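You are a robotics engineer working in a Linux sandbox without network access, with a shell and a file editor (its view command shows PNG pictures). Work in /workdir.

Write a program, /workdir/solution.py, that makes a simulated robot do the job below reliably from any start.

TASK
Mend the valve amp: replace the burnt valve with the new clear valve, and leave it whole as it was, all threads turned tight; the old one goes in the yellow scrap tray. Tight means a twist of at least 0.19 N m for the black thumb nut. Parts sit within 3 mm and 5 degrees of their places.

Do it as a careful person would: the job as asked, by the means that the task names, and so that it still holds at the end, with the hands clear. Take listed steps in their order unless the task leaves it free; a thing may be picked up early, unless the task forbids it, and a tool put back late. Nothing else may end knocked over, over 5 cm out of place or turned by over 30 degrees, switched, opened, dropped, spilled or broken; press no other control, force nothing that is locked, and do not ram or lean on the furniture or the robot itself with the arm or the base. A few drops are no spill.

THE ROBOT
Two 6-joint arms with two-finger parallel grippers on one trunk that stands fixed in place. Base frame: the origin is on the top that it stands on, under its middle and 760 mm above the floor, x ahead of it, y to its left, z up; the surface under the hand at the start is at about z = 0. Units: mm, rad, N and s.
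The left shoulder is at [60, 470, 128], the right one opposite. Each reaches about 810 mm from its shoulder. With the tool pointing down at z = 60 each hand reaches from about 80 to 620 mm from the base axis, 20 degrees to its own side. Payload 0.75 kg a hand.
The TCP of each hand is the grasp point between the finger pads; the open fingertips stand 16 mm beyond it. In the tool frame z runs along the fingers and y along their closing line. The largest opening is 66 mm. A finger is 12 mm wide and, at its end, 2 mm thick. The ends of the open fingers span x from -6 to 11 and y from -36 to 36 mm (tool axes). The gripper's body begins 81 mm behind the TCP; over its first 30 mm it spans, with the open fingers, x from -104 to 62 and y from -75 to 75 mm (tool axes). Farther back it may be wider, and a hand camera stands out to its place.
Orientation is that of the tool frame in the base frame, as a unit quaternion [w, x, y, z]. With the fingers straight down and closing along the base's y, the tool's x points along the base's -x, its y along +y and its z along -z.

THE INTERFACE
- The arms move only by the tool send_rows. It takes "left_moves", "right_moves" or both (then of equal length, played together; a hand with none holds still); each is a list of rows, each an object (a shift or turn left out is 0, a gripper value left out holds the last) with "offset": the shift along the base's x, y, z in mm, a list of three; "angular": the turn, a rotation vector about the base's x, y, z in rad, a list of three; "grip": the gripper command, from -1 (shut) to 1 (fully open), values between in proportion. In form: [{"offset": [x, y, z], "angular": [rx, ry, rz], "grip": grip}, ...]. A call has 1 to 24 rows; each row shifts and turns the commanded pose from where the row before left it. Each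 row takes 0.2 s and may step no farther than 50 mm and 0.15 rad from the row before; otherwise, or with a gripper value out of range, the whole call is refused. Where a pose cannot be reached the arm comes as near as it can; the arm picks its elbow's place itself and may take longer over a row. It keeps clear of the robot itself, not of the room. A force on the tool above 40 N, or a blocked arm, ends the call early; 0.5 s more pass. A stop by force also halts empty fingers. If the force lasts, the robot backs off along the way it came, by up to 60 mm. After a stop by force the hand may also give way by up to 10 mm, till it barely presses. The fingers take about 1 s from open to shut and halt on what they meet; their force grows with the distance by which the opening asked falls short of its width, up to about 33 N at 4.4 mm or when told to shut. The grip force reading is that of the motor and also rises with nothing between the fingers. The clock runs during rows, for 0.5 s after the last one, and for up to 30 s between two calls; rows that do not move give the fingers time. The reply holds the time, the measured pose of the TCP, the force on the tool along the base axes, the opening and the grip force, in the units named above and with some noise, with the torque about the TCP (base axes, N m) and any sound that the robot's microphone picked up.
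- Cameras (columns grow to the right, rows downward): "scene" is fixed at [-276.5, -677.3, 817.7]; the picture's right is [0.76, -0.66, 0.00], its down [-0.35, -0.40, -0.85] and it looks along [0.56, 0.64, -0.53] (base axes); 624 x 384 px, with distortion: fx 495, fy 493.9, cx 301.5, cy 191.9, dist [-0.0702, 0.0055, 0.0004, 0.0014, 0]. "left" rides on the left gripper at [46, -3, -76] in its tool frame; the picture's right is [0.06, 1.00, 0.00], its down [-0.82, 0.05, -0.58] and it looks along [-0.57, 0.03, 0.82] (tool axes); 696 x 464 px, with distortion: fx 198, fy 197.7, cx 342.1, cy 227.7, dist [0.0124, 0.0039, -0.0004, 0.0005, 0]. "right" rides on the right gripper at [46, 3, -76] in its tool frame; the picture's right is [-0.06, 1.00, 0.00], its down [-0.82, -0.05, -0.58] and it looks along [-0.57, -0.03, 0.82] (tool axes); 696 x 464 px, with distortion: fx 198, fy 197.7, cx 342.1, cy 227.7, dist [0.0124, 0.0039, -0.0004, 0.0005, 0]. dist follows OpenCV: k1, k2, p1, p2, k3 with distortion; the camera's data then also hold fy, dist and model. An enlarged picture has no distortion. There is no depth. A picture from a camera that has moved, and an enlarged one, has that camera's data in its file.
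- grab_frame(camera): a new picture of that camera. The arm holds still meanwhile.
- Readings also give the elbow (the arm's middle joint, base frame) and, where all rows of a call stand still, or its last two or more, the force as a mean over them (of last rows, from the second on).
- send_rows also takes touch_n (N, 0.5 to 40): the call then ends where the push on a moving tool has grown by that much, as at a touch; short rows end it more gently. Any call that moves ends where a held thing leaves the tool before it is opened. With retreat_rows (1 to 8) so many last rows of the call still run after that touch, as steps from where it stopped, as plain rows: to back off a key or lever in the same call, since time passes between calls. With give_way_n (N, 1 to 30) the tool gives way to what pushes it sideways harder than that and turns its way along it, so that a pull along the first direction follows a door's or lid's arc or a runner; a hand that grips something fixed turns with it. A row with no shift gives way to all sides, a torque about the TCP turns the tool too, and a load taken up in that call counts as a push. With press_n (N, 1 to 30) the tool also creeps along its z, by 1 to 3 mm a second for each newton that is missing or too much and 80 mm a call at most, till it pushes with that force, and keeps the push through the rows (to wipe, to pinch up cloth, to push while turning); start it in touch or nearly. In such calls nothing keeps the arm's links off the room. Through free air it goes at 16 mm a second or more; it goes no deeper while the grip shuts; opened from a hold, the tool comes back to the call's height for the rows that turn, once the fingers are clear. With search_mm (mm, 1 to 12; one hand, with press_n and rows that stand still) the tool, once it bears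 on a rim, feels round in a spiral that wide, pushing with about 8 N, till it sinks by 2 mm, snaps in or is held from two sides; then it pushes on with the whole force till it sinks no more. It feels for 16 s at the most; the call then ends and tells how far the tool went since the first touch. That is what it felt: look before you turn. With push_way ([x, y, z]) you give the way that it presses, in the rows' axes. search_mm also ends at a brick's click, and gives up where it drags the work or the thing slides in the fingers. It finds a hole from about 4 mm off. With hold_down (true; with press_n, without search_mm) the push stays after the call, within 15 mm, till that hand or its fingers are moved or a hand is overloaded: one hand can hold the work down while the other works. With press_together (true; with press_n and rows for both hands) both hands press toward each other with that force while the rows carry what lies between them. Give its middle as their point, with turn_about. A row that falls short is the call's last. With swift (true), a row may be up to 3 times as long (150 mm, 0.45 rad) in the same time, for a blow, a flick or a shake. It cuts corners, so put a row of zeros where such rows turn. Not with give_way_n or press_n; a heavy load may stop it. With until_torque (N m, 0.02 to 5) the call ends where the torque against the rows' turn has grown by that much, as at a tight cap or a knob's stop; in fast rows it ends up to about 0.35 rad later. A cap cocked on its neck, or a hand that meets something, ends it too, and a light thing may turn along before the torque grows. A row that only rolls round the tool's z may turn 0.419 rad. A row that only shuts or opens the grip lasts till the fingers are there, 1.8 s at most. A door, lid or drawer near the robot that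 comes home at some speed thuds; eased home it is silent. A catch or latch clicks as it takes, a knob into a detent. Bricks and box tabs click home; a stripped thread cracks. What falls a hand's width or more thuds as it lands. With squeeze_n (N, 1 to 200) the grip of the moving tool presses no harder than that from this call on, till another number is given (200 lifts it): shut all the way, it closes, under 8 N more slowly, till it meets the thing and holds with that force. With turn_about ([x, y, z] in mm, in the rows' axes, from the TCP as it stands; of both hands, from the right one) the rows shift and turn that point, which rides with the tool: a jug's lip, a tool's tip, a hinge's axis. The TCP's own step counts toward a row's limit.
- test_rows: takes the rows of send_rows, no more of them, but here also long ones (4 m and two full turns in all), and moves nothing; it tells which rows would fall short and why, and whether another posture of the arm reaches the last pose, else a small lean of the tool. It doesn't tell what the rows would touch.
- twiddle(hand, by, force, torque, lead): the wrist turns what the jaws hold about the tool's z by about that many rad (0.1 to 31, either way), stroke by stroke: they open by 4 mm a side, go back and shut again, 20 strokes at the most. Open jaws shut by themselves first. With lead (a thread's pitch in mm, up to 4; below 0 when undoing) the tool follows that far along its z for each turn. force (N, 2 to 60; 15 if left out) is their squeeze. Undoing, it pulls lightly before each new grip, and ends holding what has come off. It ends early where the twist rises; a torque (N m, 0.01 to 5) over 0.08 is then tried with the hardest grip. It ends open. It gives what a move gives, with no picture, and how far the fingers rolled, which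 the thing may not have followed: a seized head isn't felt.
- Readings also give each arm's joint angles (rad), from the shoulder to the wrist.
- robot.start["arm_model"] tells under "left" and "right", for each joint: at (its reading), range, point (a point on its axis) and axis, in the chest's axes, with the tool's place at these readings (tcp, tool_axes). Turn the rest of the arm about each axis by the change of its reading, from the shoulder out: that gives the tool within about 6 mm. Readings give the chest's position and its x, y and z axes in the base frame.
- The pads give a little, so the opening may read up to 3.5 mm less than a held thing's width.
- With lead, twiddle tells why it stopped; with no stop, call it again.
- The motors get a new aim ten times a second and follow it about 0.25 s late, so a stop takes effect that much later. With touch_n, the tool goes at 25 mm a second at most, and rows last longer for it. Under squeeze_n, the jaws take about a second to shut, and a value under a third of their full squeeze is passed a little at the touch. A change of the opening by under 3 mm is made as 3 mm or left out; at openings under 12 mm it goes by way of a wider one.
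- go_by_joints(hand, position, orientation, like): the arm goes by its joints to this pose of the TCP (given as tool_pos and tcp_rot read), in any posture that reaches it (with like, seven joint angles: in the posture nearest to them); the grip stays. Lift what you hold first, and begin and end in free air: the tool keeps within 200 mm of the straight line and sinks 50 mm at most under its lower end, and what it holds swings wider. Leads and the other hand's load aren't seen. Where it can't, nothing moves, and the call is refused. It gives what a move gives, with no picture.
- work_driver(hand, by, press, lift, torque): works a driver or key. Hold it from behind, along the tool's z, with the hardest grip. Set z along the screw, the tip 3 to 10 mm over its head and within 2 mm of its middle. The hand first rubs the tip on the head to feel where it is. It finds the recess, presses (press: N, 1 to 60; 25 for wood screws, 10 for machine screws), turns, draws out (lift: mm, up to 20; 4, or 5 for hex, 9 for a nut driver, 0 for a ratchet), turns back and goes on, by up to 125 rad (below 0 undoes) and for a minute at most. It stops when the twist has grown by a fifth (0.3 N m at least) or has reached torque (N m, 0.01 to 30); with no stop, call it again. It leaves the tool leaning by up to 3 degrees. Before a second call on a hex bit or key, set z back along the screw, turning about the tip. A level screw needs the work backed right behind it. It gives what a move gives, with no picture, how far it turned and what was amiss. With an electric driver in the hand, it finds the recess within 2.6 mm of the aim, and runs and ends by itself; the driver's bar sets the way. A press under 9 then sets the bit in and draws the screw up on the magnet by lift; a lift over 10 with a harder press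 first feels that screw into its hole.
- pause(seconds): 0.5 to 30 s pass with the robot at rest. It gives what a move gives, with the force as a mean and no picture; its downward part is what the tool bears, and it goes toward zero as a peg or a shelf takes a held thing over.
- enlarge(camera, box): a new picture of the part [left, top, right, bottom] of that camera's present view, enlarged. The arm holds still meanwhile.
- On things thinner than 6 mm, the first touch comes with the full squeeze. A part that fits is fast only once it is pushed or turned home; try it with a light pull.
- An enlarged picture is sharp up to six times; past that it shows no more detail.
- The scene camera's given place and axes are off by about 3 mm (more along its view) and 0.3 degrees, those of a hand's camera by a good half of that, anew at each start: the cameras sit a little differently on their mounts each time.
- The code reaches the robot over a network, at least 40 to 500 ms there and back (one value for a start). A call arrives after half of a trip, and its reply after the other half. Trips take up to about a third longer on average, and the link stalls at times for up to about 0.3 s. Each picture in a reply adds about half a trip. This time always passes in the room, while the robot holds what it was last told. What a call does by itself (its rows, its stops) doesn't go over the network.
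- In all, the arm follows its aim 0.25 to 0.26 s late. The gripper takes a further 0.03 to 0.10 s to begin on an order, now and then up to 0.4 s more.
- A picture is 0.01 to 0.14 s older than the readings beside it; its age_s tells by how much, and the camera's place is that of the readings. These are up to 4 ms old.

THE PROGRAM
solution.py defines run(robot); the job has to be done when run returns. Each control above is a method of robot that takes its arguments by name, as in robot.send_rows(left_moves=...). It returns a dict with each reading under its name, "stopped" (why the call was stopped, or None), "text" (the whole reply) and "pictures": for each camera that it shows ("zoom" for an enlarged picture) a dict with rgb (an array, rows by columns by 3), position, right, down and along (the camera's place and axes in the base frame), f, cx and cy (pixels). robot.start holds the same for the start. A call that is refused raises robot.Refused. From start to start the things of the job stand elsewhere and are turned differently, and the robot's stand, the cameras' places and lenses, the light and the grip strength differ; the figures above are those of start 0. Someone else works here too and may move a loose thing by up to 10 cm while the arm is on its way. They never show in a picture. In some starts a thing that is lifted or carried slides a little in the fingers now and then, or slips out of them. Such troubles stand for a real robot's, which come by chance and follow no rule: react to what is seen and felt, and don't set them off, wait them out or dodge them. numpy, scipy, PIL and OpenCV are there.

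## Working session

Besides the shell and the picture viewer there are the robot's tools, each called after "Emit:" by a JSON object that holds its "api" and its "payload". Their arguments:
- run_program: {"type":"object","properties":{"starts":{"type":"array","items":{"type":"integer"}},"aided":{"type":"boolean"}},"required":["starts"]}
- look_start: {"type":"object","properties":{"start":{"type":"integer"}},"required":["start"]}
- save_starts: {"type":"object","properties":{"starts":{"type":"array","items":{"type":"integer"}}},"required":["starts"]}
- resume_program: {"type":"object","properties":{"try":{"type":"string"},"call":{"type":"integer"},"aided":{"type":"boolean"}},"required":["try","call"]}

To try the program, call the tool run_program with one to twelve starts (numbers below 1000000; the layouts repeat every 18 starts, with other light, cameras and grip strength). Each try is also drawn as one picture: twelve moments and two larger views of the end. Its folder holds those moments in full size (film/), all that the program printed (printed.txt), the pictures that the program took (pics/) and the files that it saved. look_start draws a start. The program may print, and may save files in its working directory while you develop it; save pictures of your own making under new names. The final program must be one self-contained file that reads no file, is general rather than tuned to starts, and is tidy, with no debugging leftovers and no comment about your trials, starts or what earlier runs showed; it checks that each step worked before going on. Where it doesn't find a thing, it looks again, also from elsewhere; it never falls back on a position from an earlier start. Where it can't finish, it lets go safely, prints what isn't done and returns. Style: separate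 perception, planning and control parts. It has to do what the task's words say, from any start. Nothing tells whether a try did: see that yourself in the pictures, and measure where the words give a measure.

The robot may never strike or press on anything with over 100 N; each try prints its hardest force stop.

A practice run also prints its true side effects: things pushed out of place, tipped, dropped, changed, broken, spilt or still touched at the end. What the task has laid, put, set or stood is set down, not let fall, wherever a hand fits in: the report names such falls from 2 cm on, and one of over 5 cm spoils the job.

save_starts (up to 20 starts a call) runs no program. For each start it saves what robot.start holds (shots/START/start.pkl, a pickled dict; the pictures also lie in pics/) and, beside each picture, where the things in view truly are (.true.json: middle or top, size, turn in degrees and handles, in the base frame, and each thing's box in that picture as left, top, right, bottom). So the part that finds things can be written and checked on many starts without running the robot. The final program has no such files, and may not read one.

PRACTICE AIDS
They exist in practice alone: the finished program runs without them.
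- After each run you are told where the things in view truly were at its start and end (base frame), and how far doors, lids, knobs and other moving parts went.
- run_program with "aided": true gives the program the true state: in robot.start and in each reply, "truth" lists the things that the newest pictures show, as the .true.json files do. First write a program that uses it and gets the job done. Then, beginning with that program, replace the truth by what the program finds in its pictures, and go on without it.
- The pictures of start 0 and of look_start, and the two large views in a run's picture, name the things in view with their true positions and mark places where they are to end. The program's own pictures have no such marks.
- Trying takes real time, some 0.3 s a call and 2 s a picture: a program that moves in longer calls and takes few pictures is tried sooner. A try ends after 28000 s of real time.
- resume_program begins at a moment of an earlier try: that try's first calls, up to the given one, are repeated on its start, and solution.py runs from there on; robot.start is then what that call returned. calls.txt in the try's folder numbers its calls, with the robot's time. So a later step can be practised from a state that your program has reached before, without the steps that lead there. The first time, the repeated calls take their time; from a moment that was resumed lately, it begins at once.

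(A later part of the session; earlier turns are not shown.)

```bash
cd /workdir; ls; ls runs | tail -30; wc -l src/*.py dev/*; cat src/p6_job.py
```

```text
__pycache__
bak
dev
old
pics
runs
shots
solution.py
src
start0
v
017_start0
018_start0
019_start0
020_start0
021_start0
022_start0
023_start0
024_start0
025_start0
025_start1
025_start2
027_start0
028_start0
029_start0
030_start3
030_start4
030_start5
030_start6
030_start7
030_start8
031_start10
031_start11
031_start12
031_start13
031_start14
031_start15
031_start16
031_start17
031_start40
031_start9
   168 src/p1_geometry.py
   100 src/p2_parts.py
   330 src/p3_perception.py
   167 src/p3_search.py
   186 src/p4_planning.py
   214 src/p5_control.py
   351 src/p6_job.py
  1644 dev/S.py
   128 dev/dbg.py
     3 dev/lg.sh
    14 dev/mk.sh
    10 dev/mont.py
    19 dev/plot.py
     7 dev/t1.py
    16 dev/t2.py
     9 dev/t3.py
     7 dev/t4.py
    18 dev/t5.py
    16 dev/t6.py
    14 dev/v.py
    25 dev/x1.py
  3446 total


class Worker:
    """The skills of the arm that does the job: looking, carrying, picking, placing and inserting."""

    NUDGES = [(0, 0), (0, 0)] + [(r * np.cos(a), r * np.sin(a)) for r in (1.2, 2.4) for a in np.arange(4) * np.pi / 2 + r]

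    def __init__(self, robot, side):
        self.arm = Arm(robot, side)
        self.bench = self.arm.bench
        self.planner = Planner(self.bench)

    @property
    def held(self):
        return next((body for body in self.bench.parts if body.parent is self.bench.hand), None)

    def look(self, closely_at=None):
        """Updates the bench from a new picture, and from an enlarged one of the given part."""
        self.check_hold()
        fit = self.bench.update(self.arm.picture())
        if closely_at:
            middle = apply(self.bench.pose(closely_at), closely_at.solids[0].points.mean(0))
            fit = self.bench.update(self.arm.close_up(middle))
        return fit

    def check_hold(self):
        body = self.held
        if body and self.arm.opening < self.planner.hold(body).width - 8:
            body.located = False
            raise Dropped(f"the {body.name} has left the fingers")

    def go(self, *corners):
        poses = self.planner.way(self.arm.pose, *corners)
        if poses and not self.arm.follow(poses):
            raise Trouble("the arm met something on its way")
        self.check_hold()

    def travel(self, goal):
        """Goes up, across and down to the goal."""
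        arm, planner = self.arm, self.planner
        end = planner.over(goal)
        wrist = planner.joints(planner.within_reach(end))[5]
        if abs(wrist - arm.joints[5]) > 1:
            self.go(planner.over(arm.pose))
            arm.roll_to(wrist, step=0.2 if self.held is self.bench.guard else 0.41)
        self.go(planner.over(arm.pose), end, goal)

    def reach(self, body, *goals):
        """Brings the open fingers round a part that is to go to these poses."""
        arm, hold = self.arm, self.planner.hold(body)
        grip = self.planner.grip(body, *goals)
        self.travel(raised(self.bench.pose(body) @ grip, hold.hover))
        arm.grip(hold.opening)
        self.bench.loosen(body, spread(0.3, 0))
        if not self.look(None if body is self.bench.guard else body).shows(body):
            raise Trouble(f"the {body.name} is not where it was")
        arm.glide(raised(self.bench.pose(body) @ grip, hold.hover - 17), 8)
        arm.glide(self.bench.pose(body) @ grip, 6)
        self.look()
        arm.settle(self.bench.pose(body) @ grip, 0.7)

    def clasp(self, body, squeeze):
        self.arm.grip(0, squeeze_n=squeeze)
        if abs(self.arm.opening - self.planner.hold(body).width) > 4.5:
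            raise Trouble(f"the fingers did not shut on the {body.name}")

    def pick(self, body, *goals):
        self.reach(body, *goals)
        self.clasp(body, self.planner.hold(body).squeeze)
        self.bench.hand_over(body, self.bench.hand, spread(0.8, 0.5, 1.0, 1.0 * (body is self.bench.guard)))

    def lift(self, height=20):
        """Draws the held part straight up out of its place, and sees that it came along."""
        self.arm.glide(raised(self.arm.pose, height), 3, free=False)
        self.arm.glide(raised(self.arm.pose, 20), 10)
        if not self.look().shows(self.held, 0.4):
            raise Trouble(f"the {self.held.name} did not come along")

    def release(self, support, seat, doubt):
        """Lets go of the held part, which now has this pose on a support, and looks at it from above."""
        arm, body = self.arm, self.held
        hold = self.planner.hold(body)
        arm.relax()
        arm.grip(hold.opening)
        self.bench.put(body, support, seat, doubt)
        arm.glide(raised(arm.pose, hold.hover), 8)
        if not self.look(None if body is self.bench.guard else body).shows(body):
            raise Trouble(f"the {body.name} is not where it was let go")

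    def park(self):
        """Sets the held part down on a free place of the mat."""
        arm, bench, body = self.arm, self.bench, self.held
        seat = self.planner.parking(body)
        self.travel(self.planner.carrying(body, bench.board, raised(seat, 35)))
        self.look()
        arm.glide(self.planner.carrying(body, bench.board, raised(seat, 6)), 8)
        arm.glide(self.planner.carrying(body, bench.board, raised(seat, -2)), 2, free=False)
        rest = bench.pose(body, bench.board)
        if rest[2, 3] > seat[2, 3] + 5:
            raise Trouble(f"the {body.name} did not get down to the mat")
        self.release(bench.board, upright((*rest[:2, 3], seat[2, 3]), yaw_of(rest)),
                     spread(1.5, 0.1, 0.1, 1.0 * (body is bench.guard)))

    def offset(self, body, seat):
        """How far a part lies beside and over its seat on the amp, and by how much it is turned from it."""
        pose = inverse(seat) @ self.bench.pose(body, self.bench.amp)
        return norm(pose[:2, 3]), pose[2, 3], norm(rotvec(pose[:3, :3]))

    def insert(self, seat, depth):
        """Slides the held part down to a seat on the amp, which it enters this far above it."""
        arm, bench, body = self.arm, self.bench, self.held
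        closely = None if body is bench.guard else body
        tip = (0, 0, self.planner.hold(body).height + self.planner.hold(body).depth)

        def aim(height, nudge=(0, 0)):
            return self.planner.carrying(body, bench.amp, shift(*nudge, height) @ seat)

        self.travel(aim(depth + 25))
        self.look(closely)
        for nudge in self.NUDGES:
            arm.glide(aim(depth + 6, nudge), 6)
            self.look(closely)
            arm.settle(aim(depth, nudge), 0.35, tip, above=4)
            arm.sink(self.offset(body, seat)[1] - depth + 5)
            if depth > 5 and self.offset(body, seat)[1] < depth - 2:
                arm.glide(aim(-2), 1.5, free=False)
            self.look()
            _, height, turn = self.offset(body, seat)
            if height < depth / 2 and turn < 3 * DEG:
                return
            arm.glide(raised(arm.pose, depth + 12 - height), 3, free=False)
        raise Trouble(f"the {body.name} does not go into its place")


# ======================================================================================
# The job
# ======================================================================================

class Job(Worker):
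    """The steps of the repair. Each one checks its own result."""

    THREAD_TURN = 2 * np.pi * THREAD_LENGTH / THREAD_PITCH
    TIGHT = 0.19

    def __init__(self, robot):
        pictures = [Picture(robot.start["pictures"][camera]) for camera in ("scene", "left", "right")]
        sightings = (find_mat(picture, picture.pose) for picture in pictures)
        self.mat = next((mat for mat in sightings if mat is not None), None)
        super().__init__(robot, "left" if self.mat is None or self.mat[1, 3] > 0 else "right")
        self.burnt = None

    def steps(self):
        return [("find the amp", self.survey),
                ("take off the first thumb nut", lambda: self.remove_nut(0)),
                ("take off the second thumb nut", lambda: self.remove_nut(1)),
                ("take off the guard", self.remove_guard),
                ("tell which valve is burnt", self.inspect),
                ("pull the burnt valve", self.pull_valve),
                ("lay the burnt valve in the scrap tray", self.scrap),
                ("plug in the new valve", self.fit_valve),
                ("put the guard back", self.fit_guard),
                ("screw the first thumb nut tight", lambda: self.fit_nut(0)),
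                ("screw the second thumb nut tight", lambda: self.fit_nut(1)),
                ("take the hand away", self.withdraw)]

    def survey(self):
        arm, bench, planner = self.arm, self.bench, self.planner
        arm.sync()
        arm.grip(66)
        centre = self.mat[:3, 3]
        bearing = planner.bearing(centre)
        self.travel(planner.view(centre, 330, bearing + wrap(yaw_of(self.mat) - bearing, np.pi), 9 * DEG))
        picture = arm.picture()
        if not bench.discover(picture):
            raise Trouble("the amp is not to be seen")
        if not bench.find_tray(picture):
            raise Trouble("the tray is not to be seen")

    def regrip(self, nut, wrist, squeeze):
        """Opens, rolls the wrist to this angle, and shuts on the nut again, in line with its stud."""
        arm, bench = self.arm, self.bench
        arm.grip(NUT_HOLD.opening + 10)
        arm.roll_to(wrist)
        if not self.look().shows(nut, 0.45):
            raise Trouble("the thumb nut is not where it was")
        line = bench.pose(nut) @ pointing_down((0, 0, NUT_HOLD.height), yaw_of(bench.pose(bench.hand, nut)))
        arm.settle(line, 0.9)
        arm.relax()
        self.clasp(nut, squeeze)
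        return line

    def turn_nut(self, index, angle, step=0.41, **options):
        """Turns the gripped nut, positive to tighten, and follows it along the thread. Gives the angle turned."""
        arm, nut = self.arm, self.bench.nuts[index]
        pitch, before = THREAD_PITCH / (2 * np.pi), arm.joints[5]
        if not arm.roll(angle, step, **options):
            raise Trouble("a thumb nut does not turn as it should")
        turned = before - arm.joints[5]
        height = np.clip(self.bench.pose(nut, self.bench.amp)[2, 3] - turned * pitch - GUARD_HEIGHT, 0, THREAD_LENGTH)
        self.bench.put(nut, self.bench.amp, shift(*STUDS[index], GUARD_HEIGHT + height), spread(0.1, 0.3))
        return turned

    def remove_nut(self, index):
        arm, bench, nut = self.arm, self.bench, self.bench.nuts[index]
        self.reach(nut)
        turned = 0.0
        while turned < 2 * self.THREAD_TURN:
            self.regrip(nut, -arm.WRIST_RANGE, NUT_HOLD.squeeze if turned else 200)
            if not turned:
                turned -= self.turn_nut(index, -0.5, 0.05)
            turned -= self.turn_nut(index, arm.joints[5] - arm.WRIST_RANGE)
            if turned > self.THREAD_TURN:
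                start = arm.pose
                arm.glide(raised(start, 6), 2, free=False)
                if arm.pose[2, 3] > start[2, 3] + 3:
                    bench.put(nut, bench.hand, inverse(start) @ bench.pose(nut), spread(0.8, 0.8, 1.0))
                    self.lift(10)
                    return self.park()
                arm.bear(start, 0)
        raise Trouble("a thumb nut does not come off")

    def remove_guard(self):
        self.pick(self.bench.guard)
        self.lift()
        self.park()

    def inspect(self):
        arm, bench = self.arm, self.bench
        centre = apply(bench.pose(bench.amp), (*GUARD_AT, SOCKET_HEIGHT + VALVE_HEIGHT))
        bearing = self.planner.bearing(centre)
        self.travel(self.planner.view(centre, centre[2] + 70, bearing + wrap(yaw_of(bench.pose(bench.amp)) - bearing, np.pi), 18 * DEG))
        self.look()
        gloss = [bench.gloss(arm.close_up(apply(bench.pose(valve), (0, 0, 45)), 4), valve) for valve in bench.valves]
        self.burnt = int(np.argmin(gloss))
        bench.valves[self.burnt].name = "burnt valve"

    def pull_valve(self):
        arm, valve = self.arm, self.bench.valves[self.burnt]
        self.pick(valve)
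        line = arm.pose
        for force in range(8, 65, 4):
            arm.bear(line, -force)
            self.check_hold()
            if arm.pose[2, 3] > line[2, 3] + CONTACT_LENGTH + 2:
                self.bench.loosen(valve, spread(3, 3, 5))
                arm.glide(raised(line, max(arm.pose[2, 3] - line[2, 3], PIN_LENGTH) + 4), 3, free=False)
                return self.lift(5)
        raise Trouble("the burnt valve does not come out")

    def scrap(self):
        arm, bench, valve = self.arm, self.bench, self.held
        self.travel(self.planner.view(bench.pose(bench.tray)[:3, 3], 200))
        if not bench.find_tray(self.look().picture):
            raise Trouble("the tray is not where it was")
        poses = self.planner.laying(valve)
        self.go(raised(poses[0], 50))
        self.look()
        poses = self.planner.laying(valve)
        arm.glide(raised(poses[0], 8), 10)
        arm.grip(0, squeeze_n=8)
        self.check_hold()
        arm.follow([raised(poses[0], 4), raised(poses[0], 1)] + [raised(pose, -2) for pose in poses], free=False)
        arm.grip(VALVE_HOLD.opening)
        valve.located = False
        self.go(arm.pose @ shift(z=-50), raised(poses[0], 70))
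        picture = arm.picture()
        bench.update(picture)
        self.filling = bench.filling(picture)

    def fit_valve(self):
        arm, bench, valve = self.arm, self.bench, self.bench.spare
        seat = shift(*SOCKETS[self.burnt], SOCKET_HEIGHT)
        self.pick(valve, bench.pose(bench.amp) @ seat)
        self.lift(15)
        self.insert(raised(seat, CONTACT_LENGTH), PIN_LENGTH - CONTACT_LENGTH)
        line = self.planner.carrying(valve, bench.amp, seat)
        for force in range(12, 65, 4):
            if not arm.bear(line, force) or arm.push > 33:
                break
            if arm.heard("snap"):
                arm.bear(line, force - 4)
                break
        bench.loosen(valve, spread(0, 2))
        arm.bear(line, 0)
        self.look()
        self.release(bench.amp, bench.pose(valve, bench.amp), spread(0.5, 1.0, 1.0))
        beside, height, turn = self.offset(valve, seat)
        if beside > 2 or height > 2 or turn > 4 * DEG:
            raise Trouble("the new valve is not home")

    def fit_guard(self):
        bench, guard = self.bench, self.bench.guard
        seat = shift(*GUARD_AT, GUARD_HEIGHT)
        self.pick(guard, bench.pose(bench.amp) @ seat)
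        self.lift(5)
        self.insert(seat, STUD_HEIGHT - GUARD_HEIGHT + GUARD_PLATE)
        self.release(bench.amp, bench.pose(guard, bench.amp), spread(1.0, 1.0, 0.5, 0.5))
        beside, height, turn = self.offset(guard, seat)
        if beside > 2.5 or height > 2 or turn > 2 * DEG:
            raise Trouble("the guard does not lie on its posts")
        bench.put(guard, bench.amp, seat, spread(0.7, 0.05, 0.05, 0.4))

    def fit_nut(self, index):
        arm, bench, nut = self.arm, self.bench, self.bench.nuts[index]
        seat = shift(*STUDS[index], GUARD_HEIGHT + THREAD_LENGTH)
        self.pick(nut)
        self.lift(5)
        grip, _ = self.planner.best_grip(nut, [bench.pose(bench.amp) @ seat], self.planner.obstacles(nut))
        self.insert(self.planner.turned(nut, seat, grip), STUD_HEIGHT - seat[2, 3])
        arm.relax()
        bench.put(nut, bench.amp, seat, spread(0.3, 0.3))
        left = self.THREAD_TURN - 1.0
        while left > 0.2:
            self.regrip(nut, arm.WRIST_RANGE, NUT_HOLD.squeeze)
            left -= self.turn_nut(index, min(left, arm.joints[5] + arm.WRIST_RANGE), until_torque=0.3)
        self.tighten(index)
        arm.grip(NUT_HOLD.opening)
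        arm.glide(raised(arm.pose, NUT_HOLD.hover), 8)
        bench.loosen(nut, spread(0, 1))
        self.look(nut)
        if self.offset(nut, shift(*STUDS[index], GUARD_HEIGHT))[1] > 1.5:
            raise Trouble("a thumb nut is stuck above the guard")

    def tighten(self, index):
        """Turns a nut on in small steps till its twist, beyond the wrist's own friction, is well over tight."""
        arm, twists = self.arm, []
        for _ in range(4):
            self.regrip(self.bench.nuts[index], 2.0, 200)
            while arm.joints[5] > -2.0:
                friction = min(np.median(twists[:6]), 0.2) if twists else 0.2
                recent = np.array(twists[-4:] or [0.0]) - friction
                if recent[-1] > 1.75 * self.TIGHT or recent.min() > 1.25 * self.TIGHT:
                    return
                self.turn_nut(index, 0.07 if recent[-1] > 0.08 else 0.15)
                twists.append(arm.twist)
        raise Trouble("a thumb nut does not get tight")

    def withdraw(self):
        self.go(raised(self.arm.pose, 100))


def run(robot):
    job = Job(robot)
    steps = job.steps()
    for number, (_, step) in enumerate(steps):
        try:
            step()
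        except Trouble as trouble:
            print(f"Stopped: {trouble}. Not done: " + "; ".join(name for name, _ in steps[number:]) + ".")
            return
    print("The amp is mended.")
```

```bash
cd /workdir; cat src/p1_geometry.py src/p2_parts.py src/p4_planning.py
```

```text
"""Mend the valve amp: guard off, burnt valve to the scrap tray, new valve in, guard and nuts back.

Units are mm, rad, N and s. Poses are 4 x 4 matrices, twists are (shift, turn) six-vectors.
"""
import cv2
import numpy as np
from numpy.linalg import norm
from scipy.ndimage import gaussian_filter1d
from scipy.spatial import ConvexHull, cKDTree
from scipy.spatial.transform import Rotation

DEG = np.pi / 180
UP = np.array([0.0, 0.0, 1.0])


class Trouble(Exception):
    """A step did not work."""


class Dropped(Trouble):
    """The part in the hand has left it."""


# ======================================================================================
# Geometry
# ======================================================================================

def rot(vector):
    return cv2.Rodrigues(np.array(vector, float))[0]


def rotvec(matrix):
    return Rotation.from_matrix(matrix).as_rotvec()


def frame(rotation=None, origin=(0, 0, 0)):
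    pose = np.eye(4)
    pose[:3, 3] = origin
    if rotation is not None:
        pose[:3, :3] = rotation
    return pose


def quaternion_frame(quaternion, origin):
    return frame(Rotation.from_quat(np.roll(quaternion, -1)).as_matrix(), origin)


def quaternion_of(pose):
    return np.roll(Rotation.from_matrix(pose[:3, :3]).as_quat(), 1)


def axes_frame(axes, origin):
    return frame(Rotation.from_matrix(np.array(axes, float).T).as_matrix(), origin)


def shift(x=0.0, y=0.0, z=0.0):
    return frame(None, (x, y, z))


def upright(origin, yaw=0.0):
    return frame(rot((0, 0, yaw)), origin)


def small(twist):
    return frame(rot(twist[3:]), twist[:3])


def inverse(pose):
    return frame(pose[:3, :3].T, -pose[:3, :3].T @ pose[:3, 3])


def apply(pose, points):
    return np.asarray(points, float) @ pose[:3, :3].T + pose[:3, 3]


def gap(start, goal):
    """The shift and turn, in base axes, that lead from one pose to another."""
    return np.r_[goal[:3, 3] - start[:3, 3], rotvec(goal[:3, :3] @ start[:3, :3].T)]


def moved(pose, twist):
    return frame(rot(twist[3:]) @ pose[:3, :3], pose[:3, 3] + twist[:3])


def twist_map(pose):
    """Maps a twist in a frame's own axes to the same motion about the base's origin."""
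    result = np.zeros((6, 6))
    result[:3, :3] = result[3:, 3:] = pose[:3, :3]
    result[:3, 3:] = np.cross(pose[:3, 3], pose[:3, :3].T).T
    return result


def yaw_of(pose):
    """The heading that lies square to the frame's y axis."""
    return np.arctan2(-pose[0, 1], pose[1, 1])


def tilt_of(pose):
    return np.arccos(min(abs(pose[2, 2]), 1.0))


def raised(pose, height):
    return shift(z=height) @ pose


def heading_way(yaw):
    return np.array([np.cos(yaw), np.sin(yaw), 0.0])


def spread(sideways, height, tilt=0.0, yaw=0.0):
    """The standard deviations of a pose, given in mm and degrees."""
    return np.array([sideways, sideways, height, tilt * DEG, tilt * DEG, yaw * DEG])


def wrap(angle, period=2 * np.pi):
    return (angle + period / 2) % period - period / 2


def pointing_down(point, yaw, lean=0.0):
    """A tool pose with the camera behind the fingers, which lean forward along the heading."""
    return frame(rot((0, 0, yaw)) @ rot((0, np.pi - lean, 0)), point)


class Chain:
    """The kinematics of one arm, from the robot's own description of it."""

    def __init__(self, start, side):
        model = start["arm_model"][side]
        chest = axes_frame(start["chest axes"], start["chest position"])
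        self.live = [i for i, axis in enumerate(model["axis"]) if norm(axis) > 0.5]
        self.zero = np.array(model["at"])[self.live]
        self.limits = np.array(model["range"])[self.live]
        self.points = apply(chest, np.array(model["point"])[self.live])
        axes = np.array(model["axis"])[self.live] @ chest[:3, :3].T
        self.axes = axes / norm(axes, axis=1, keepdims=True)
        self.tool = chest @ axes_frame(model["tool_axes"], model["tcp"])
        self.shoulder = self.points[1]

    def forward(self, joints):
        """The tool's pose, and each joint's twist about the base's origin as a column."""
        pose, axes, points = np.eye(4), [], []
        for axis, point, angle in zip(self.axes, self.points, joints - self.zero):
            axes.append(pose[:3, :3] @ axis)
            points.append(apply(pose, point))
            turn = rot(axis * angle)
            pose = pose @ frame(turn, point - turn @ point)
        return pose @ self.tool, np.hstack([np.cross(points, axes), axes]).T

    def solve(self, goal, joints):
        """The joint angles next to the given ones that reach the goal, or None."""
        for _ in range(25):
            pose, twists = self.forward(joints)
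            error = gap(pose, goal)
            if norm(error[:3]) < 0.01 and norm(error[3:]) < 5e-5:
                return joints
            twists[:3] += np.cross(twists[3:].T, pose[:3, 3]).T
            step = np.linalg.lstsq(twists, error, rcond=None)[0]
            joints = joints + step * min(1.0, 0.4 / norm(step))
        return None

    def torques(self, joints, force):
        """The joint torques (N m) with which the tool exerts this force."""
        pose, twists = self.forward(joints)
        return (twists[:3].T + np.cross(twists[3:].T, pose[:3, 3])) @ force / 1000

    def allows(self, joints, margin=0.05):
        return joints is not None and bool(np.all((joints > self.limits[:, 0] + margin)
                                                  & (joints < self.limits[:, 1] - margin)))


# ======================================================================================
# The parts: their shapes, each in its own frame with z up
# ======================================================================================

class Solid:
    """A convex piece of a part, or a flat marking on it.

    The cue says how its outline stands out in a picture (None: it only hides other things);
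    clear is how far from that outline, in mm, no other edge can be taken for it.
    """

    def __init__(self, points, cue=None, clear=0.0):
        self.points, self.cue, self.clear = np.array(points, float), cue, clear
        self.planes, self.skin = None, self.points
        if np.ptp(self.points[:, 2]) > 0:
            hull = ConvexHull(self.points)
            self.planes = np.unique(hull.equations.round(5), axis=0)
            steps = np.ceil(np.ptp(self.points, axis=0).max() / 5)
            mixes = [(a, b, steps - a - b) for a in np.arange(steps + 1) for b in np.arange(steps + 1 - a)]
            skin = (np.array(mixes) / steps @ self.points[hull.simplices]).reshape(-1, 3)
            self.skin = skin[np.unique(np.round(skin / 5), axis=0, return_index=True)[1]]


def box(half_x, half_y, heights, at=(0, 0), radius=0.0):
    """The corners of a box whose upright edges may be rounded."""
    angles = np.radians([a + b for a in (0, 90, 180, 270) for b in (1, 30, 60, 89)])
    ways = np.column_stack([np.cos(angles), np.sin(angles)])
    rim = at + np.sign(ways) * (half_x - radius, half_y - radius) + radius * ways
    return [(x, y, z) for x, y in np.unique(rim, axis=0) for z in heights]


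def soft_box(half_x, half_y, heights, at, radius):
    """The corners of a box whose upright and upper edges are rounded."""
    points = box(half_x, half_y, heights[:1], at, radius)
    for angle in np.radians([0, 30, 60, 90]):
        inset = radius * (1 - np.cos(angle))
        points += box(half_x - inset, half_y - inset, [heights[1] - radius * (1 - np.sin(angle))], at, radius - inset)
    return points


def lathe(profile, at=(0, 0)):
    angles = np.arange(32) * np.pi / 16
    return [(at[0] + r * np.cos(a), at[1] + r * np.sin(a), z) for r, z in profile for a in angles]


def cylinder(radius, heights, at=(0, 0)):
    return lathe([(radius, z) for z in heights], at)


MAT_HALF = (95.4, 295.1)
MAT_HEIGHT = 11.0
BLOCK_AT = (-44.8, -185.0)
BLOCK_HEIGHT = 14.1
CHASSIS_HALF = (69.95, 114.75)
CHASSIS_HEIGHT = 50.3
STUDS = ((-25.0, -92.0), (-25.0, 92.0))
STUD_HEIGHT = 153.0
SOCKETS = ((-25.0, -36.0), (-25.0, 36.0))
SOCKET_HEIGHT = 62.5
GUARD_AT = (-25.0, 0.0)
GUARD_HALF = (23.9, 105.85)
GUARD_HEIGHT = 141.0
GUARD_PLATE = 2.2
GUARD_DEPTH = 13.0
NUT_RADIUS = 12.25
NUT_HEIGHT = 12.0
THREAD_LENGTH = 6.0
THREAD_PITCH = 1.0
VALVE_RADIUS = 15.8
GLASS_RADIUS = 14.45
VALVE_HEIGHT = 68.0
PIN_LENGTH = 11.5
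CONTACT_LENGTH = 8.5
TRAY_HALF = (51.0, 51.0)
TRAY_FLOOR = 4.0
TRAY_HEIGHT = 20.0

BOARD = [Solid(box(*MAT_HALF, [0]), "blue", 60),
         Solid(box(23.9, 23.9, [0, BLOCK_HEIGHT], BLOCK_AT), "warm", 15)]
AMP = [Solid(soft_box(*CHASSIS_HALF, [7.7, CHASSIS_HEIGHT], (0, 0), 3), "red", 60),
       Solid(box(7, 100, [14, 34], (-77, 0))),
       *(Solid(box(20.5, 31.6, [CHASSIS_HEIGHT, 95.1], (43, y), 1), "dark", 4) for y in (-55, 55)),
       *(Solid(soft_box(25, 21.7, [CHASSIS_HEIGHT, 101], (43, y), 6)) for y in (-55, 55)),
       *(Solid(cylinder(17.1, [CHASSIS_HEIGHT, SOCKET_HEIGHT], at)) for at in SOCKETS),
       *(Solid(cylinder(17.1, [SOCKET_HEIGHT], at), "light", 4) for at in SOCKETS),
       *(Solid(cylinder(4.6, [SOCKET_HEIGHT], at), "dark", 2.5) for at in SOCKETS),
       *(Solid(cylinder(5.4, [CHASSIS_HEIGHT, GUARD_HEIGHT - 3], at), "any", 3) for at in STUDS),
       *(Solid(cylinder(3, [GUARD_HEIGHT - 3, STUD_HEIGHT - 1.5], at)) for at in STUDS),
       *(Solid(cylinder(2.05, [STUD_HEIGHT], at), "light", 1.5) for at in STUDS)]
GUARD = [Solid(box(*GUARD_HALF, [-GUARD_PLATE, 0]), "any", 8),
         Solid(box(GUARD_HALF[0], 80, [-GUARD_DEPTH, -GUARD_PLATE])),
         *(Solid(box(15.92, 1.94, [0], (0, 9 * i)), "dark", 2.5) for i in range(-7, 8))]
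NUT = [Solid(cylinder(NUT_RADIUS, [0, NUT_HEIGHT]), "any", 6),
       Solid(cylinder(NUT_RADIUS, [NUT_HEIGHT]), "any", 3),
       Solid(cylinder(3.2, [NUT_HEIGHT]), "dark", 3)]
VALVE = [Solid(cylinder(VALVE_RADIUS, [0, 17.4]), "dark", 4),
         Solid(lathe([(GLASS_RADIUS, 17.4), (GLASS_RADIUS, 56), (12.5, 63), (3, VALVE_HEIGHT)]), "any", 4)]
TRAY = [Solid(box(*TRAY_HALF, [0, TRAY_HEIGHT]))]


# ======================================================================================
# Planning
# ======================================================================================

FINGER_REACH = 15.7


class Hold:
    """How a kind of part is held: the TCP's height on it, its width there, the opening before, the squeeze.

    The part reaches from depth under its own origin to top over it.
    """

    def __init__(self, height, width, opening, squeeze, depth, top, yaws):
        self.height, self.width, self.opening, self.squeeze = height, width, opening, squeeze
        self.depth, self.yaws = depth, np.radians(yaws)
        self.hover = top + FINGER_REACH - height + 25


NUT_HOLD = Hold(19.0, 2 * NUT_RADIUS - 1, 40, 22, 0.0, NUT_HEIGHT, range(0, 360, 15))
GUARD_HOLD = Hold(5.0, 2 * GUARD_HALF[0], 66, 28, GUARD_DEPTH, 0.0, (-90, 90))
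VALVE_HOLD = Hold(52.0, 2 * GLASS_RADIUS - 1, 46, 200, PIN_LENGTH, VALVE_HEIGHT, range(0, 360, 15))


def hand_distance(points, opening):
    """How far each point (tool frame) lies from the fingers, the gripper's body and the camera."""
    x, y, z = points[:, 0], abs(points[:, 1]), points[:, 2]
    back = FINGER_REACH - z
    finger = np.max([-back, back - 97, opening / 2 - y, 0.9 * (y - opening / 2 - 3 - 0.45 * back),
                     abs(x - 2.5) - 8.5 - 0.25 * back], axis=0)
    body = np.max([z + 81, -104 - x, x - 62, y - 75], axis=0)
    camera = np.max([z + 60, abs(x - 50) - 25, y - 25], axis=0)
    return np.min([finger, body, camera], axis=0)


class Planner:
    """Chooses grasps, parking places and ways that the arm can reach and that keep the hand clear."""

    ROOM = 12.0

    def __init__(self, bench):
        self.bench, self.chain = bench, bench.chain

    def hold(self, body):
        return NUT_HOLD if body.solids is NUT else GUARD_HOLD if body.solids is GUARD else VALVE_HOLD

    def bearing(self, point):
        """The heading from the shoulder to a point."""
        x, y = point[:2] - self.chain.shoulder[:2]
        return np.arctan2(y, x)

    def wrist_turn(self, pose):
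        return abs(wrap(yaw_of(pose) - self.bearing(pose[:3, 3])))

    def joints(self, pose):
        """The joint readings for a pose that the arm reaches with some height to spare, or None."""
        joints = self.bench.joints_for(pose, self.chain.zero)
        if joints is None:
            return None
        joints[5] = wrap(joints[5])
        spare = self.bench.joints_for(raised(pose, 12), joints)
        return joints if self.chain.allows(joints) and self.chain.allows(spare) else None

    def within_reach(self, pose):
        """The pose, leaning outward as little as it takes for the arm to reach it."""
        axis = np.cross(heading_way(self.bearing(pose[:3, 3])), UP)
        for lean in np.radians(range(0, 51, 3)):
            leaning = moved(pose, np.r_[0, 0, 0, axis * lean])
            if self.joints(leaning) is not None:
                return leaning
        raise Trouble("a place is out of the arm's reach")

    def obstacles(self, *ignored):
        layout = self.bench.layout(self.bench.state)
        return np.vstack([apply(layout[body][0], solid.skin) for body in self.bench.parts
                          if body not in ignored and body.parent is not self.bench.hand
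                          for solid in body.solids if solid.planes is not None])

    def fence(self):
        """Points a little beyond the board's far side, where other things may stand."""
        board = self.bench.pose(self.bench.board)
        side = np.sign(board[:2, 0] @ (board[:2, 3] - self.chain.shoulder[:2]))
        return apply(board, [(side * (MAT_HALF[0] + 50), y, z) for y in range(-300, 301, 15) for z in (60, 110, 160)])

    def best_grip(self, body, places, obstacles):
        """The hand's pose on a part that suits all these places of it: reachable, roomy, with little wrist turn.

        Also gives the room that is left round the hand.
        """
        hold, points, rated = self.hold(body), np.vstack([obstacles, self.fence()]), []
        for yaw in hold.yaws:
            grip = pointing_down((0, 0, hold.height), yaw)
            poses = [place @ grip for place in places]
            room = min(self.ROOM, *(hand_distance(apply(inverse(pose), points), hold.opening).min() for pose in poses))
            rated.append((max(map(self.wrist_turn, poses)) - room, room, grip))
        for _, room, grip in sorted(rated, key=lambda rating: rating[0]):
            if all(self.joints(raised(place @ grip, 30)) is not None for place in places):
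                return grip, room
        return None, -np.inf

    def grip(self, body, *goals):
        """The hand's pose on a part for taking it from where it lies to these poses."""
        grip, room = self.best_grip(body, [self.bench.pose(body), *goals], self.obstacles(body))
        if room < -8:
            raise Trouble(f"the hand can't get at the {body.name}")
        return grip

    def carrying(self, body, support, seat):
        """The hand's pose that puts the held part at this pose on a support."""
        return self.bench.pose(support) @ seat @ self.bench.pose(self.bench.hand, body)

    def turned(self, body, seat, grip):
        """A seat for the held part, turned about its axis so that the hand stands as in this grip."""
        return seat @ upright((0, 0, 0), yaw_of(grip) - yaw_of(self.bench.pose(self.bench.hand, body)))

    def parking(self, body):
        """A free seat on the mat for the held part: the guard's next to the amp, others far from it."""
        bench, hold = self.bench, self.hold(body)
        board, amp = bench.pose(bench.board), bench.pose(bench.amp, bench.board)[:3, 3]
        shoulder, obstacles = apply(inverse(board), self.chain.shoulder), self.obstacles(body)
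        others, skin = cKDTree(obstacles[:, :2]), np.vstack([solid.skin for solid in body.solids])
        rows = np.arange(30 - MAT_HALF[1], MAT_HALF[1] - 29.9, 5)
        if body is bench.guard:
            seats = [upright((0, y, hold.depth), np.pi / 2) for y in rows]
            seats.sort(key=lambda seat: norm(seat[:3, 3] - amp))
        else:
            seats = [shift(x, y, hold.depth) for x in np.arange(-60, 61, 5) for y in rows[::-3]]
            seats.sort(key=lambda seat: 0.1 * norm(seat[:3, 3] - shoulder) - abs(seat[1, 3] - amp[1]))
        for seat in seats:
            if norm(seat[:2, 3] - shoulder[:2]) > 180 and others.query(apply(board @ seat, skin)[:, :2])[0].min() > 14:
                grip, room = self.best_grip(body, [board @ seat], obstacles)
                if room >= self.ROOM and self.wrist_turn(board @ seat @ grip) < 1.3:
                    return self.turned(body, seat, grip)
        raise Trouble(f"there is no free place for the {body.name}")

    def laying(self, valve):
        """The hand's poses that stand a held valve's foot in the tray and then let the valve swing down flat."""
        tray = self.bench.pose(self.bench.tray)
        length = norm(apply(self.bench.pose(valve, self.bench.hand), (0, 0, -PIN_LENGTH)))
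        points, rated = self.obstacles(valve, self.bench.tray), []
        for lean in np.radians([20, 30, 40, 50]):
            for turn in np.radians(range(-60, 61, 15)):
                yaw = self.bearing(tray[:3, 3]) + turn
                foot = tray[:3, 3] + 36 * heading_way(yaw) + TRAY_FLOOR * UP
                poses = [pointing_down(foot + length * (np.cos(t) * UP - np.sin(t) * heading_way(yaw))
                                       + 2 * np.sin(t) * UP, yaw, lean) for t in np.linspace(lean, 72 * DEG, 12)]
                room = min(hand_distance(apply(inverse(pose), points), VALVE_HOLD.opening).min() for pose in poses)
                rated.append((abs(turn) + 3 * lean - min(room, self.ROOM) / 2, poses))
        for _, poses in sorted(rated, key=lambda rating: rating[0]):
            if all(self.joints(pose) is not None for pose in (raised(poses[0], 50), poses[-1])):
                return poses
        raise Trouble("the tray is out of the arm's reach")

    def transit_height(self):
        held = [self.hold(body) for body in self.bench.parts if body.parent is self.bench.hand]
        hanging = max([FINGER_REACH] + [hold.height + hold.depth for hold in held])
        return MAT_HEIGHT + STUD_HEIGHT + 25 + hanging

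    def over(self, pose):
        return raised(pose, max(self.transit_height() - pose[2, 3], 0))

    def way(self, *corners):
        """Poses along straight lines through the corners; those between may lean to stay within reach."""
        poses = []
        for start, end in zip(corners, corners[1:]):
            step = gap(start, end)
            count = int(np.ceil(max(norm(step[:3]) / 32, norm(step[3:]) / 0.12, 0.01)))
            poses += [self.within_reach(moved(start, step * k / count)) for k in range(1, count + 1)]
        return poses

    def view(self, point, height, yaw=None, ahead=0.0):
        """A pose at this height from which the camera sees the point clear of the fingers.

        The line of sight runs this angle ahead of the tool's axis.
        """
        yaw = self.bearing(point) if yaw is None else yaw
        for lean in np.radians(range(0, 51, 5)):
            pose = pointing_down((0, 0, 0), yaw, lean)
            eye = apply(pose, self.bench.camera.seat[:3, 3])
            sight = np.tan(lean + ahead) * heading_way(yaw) - UP
            pose[:3, 3] = point - sight * (height + eye[2] - point[2]) - eye
            if self.joints(pose) is not None:
                return pose
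        raise Trouble("a view is out of the arm's reach")
```

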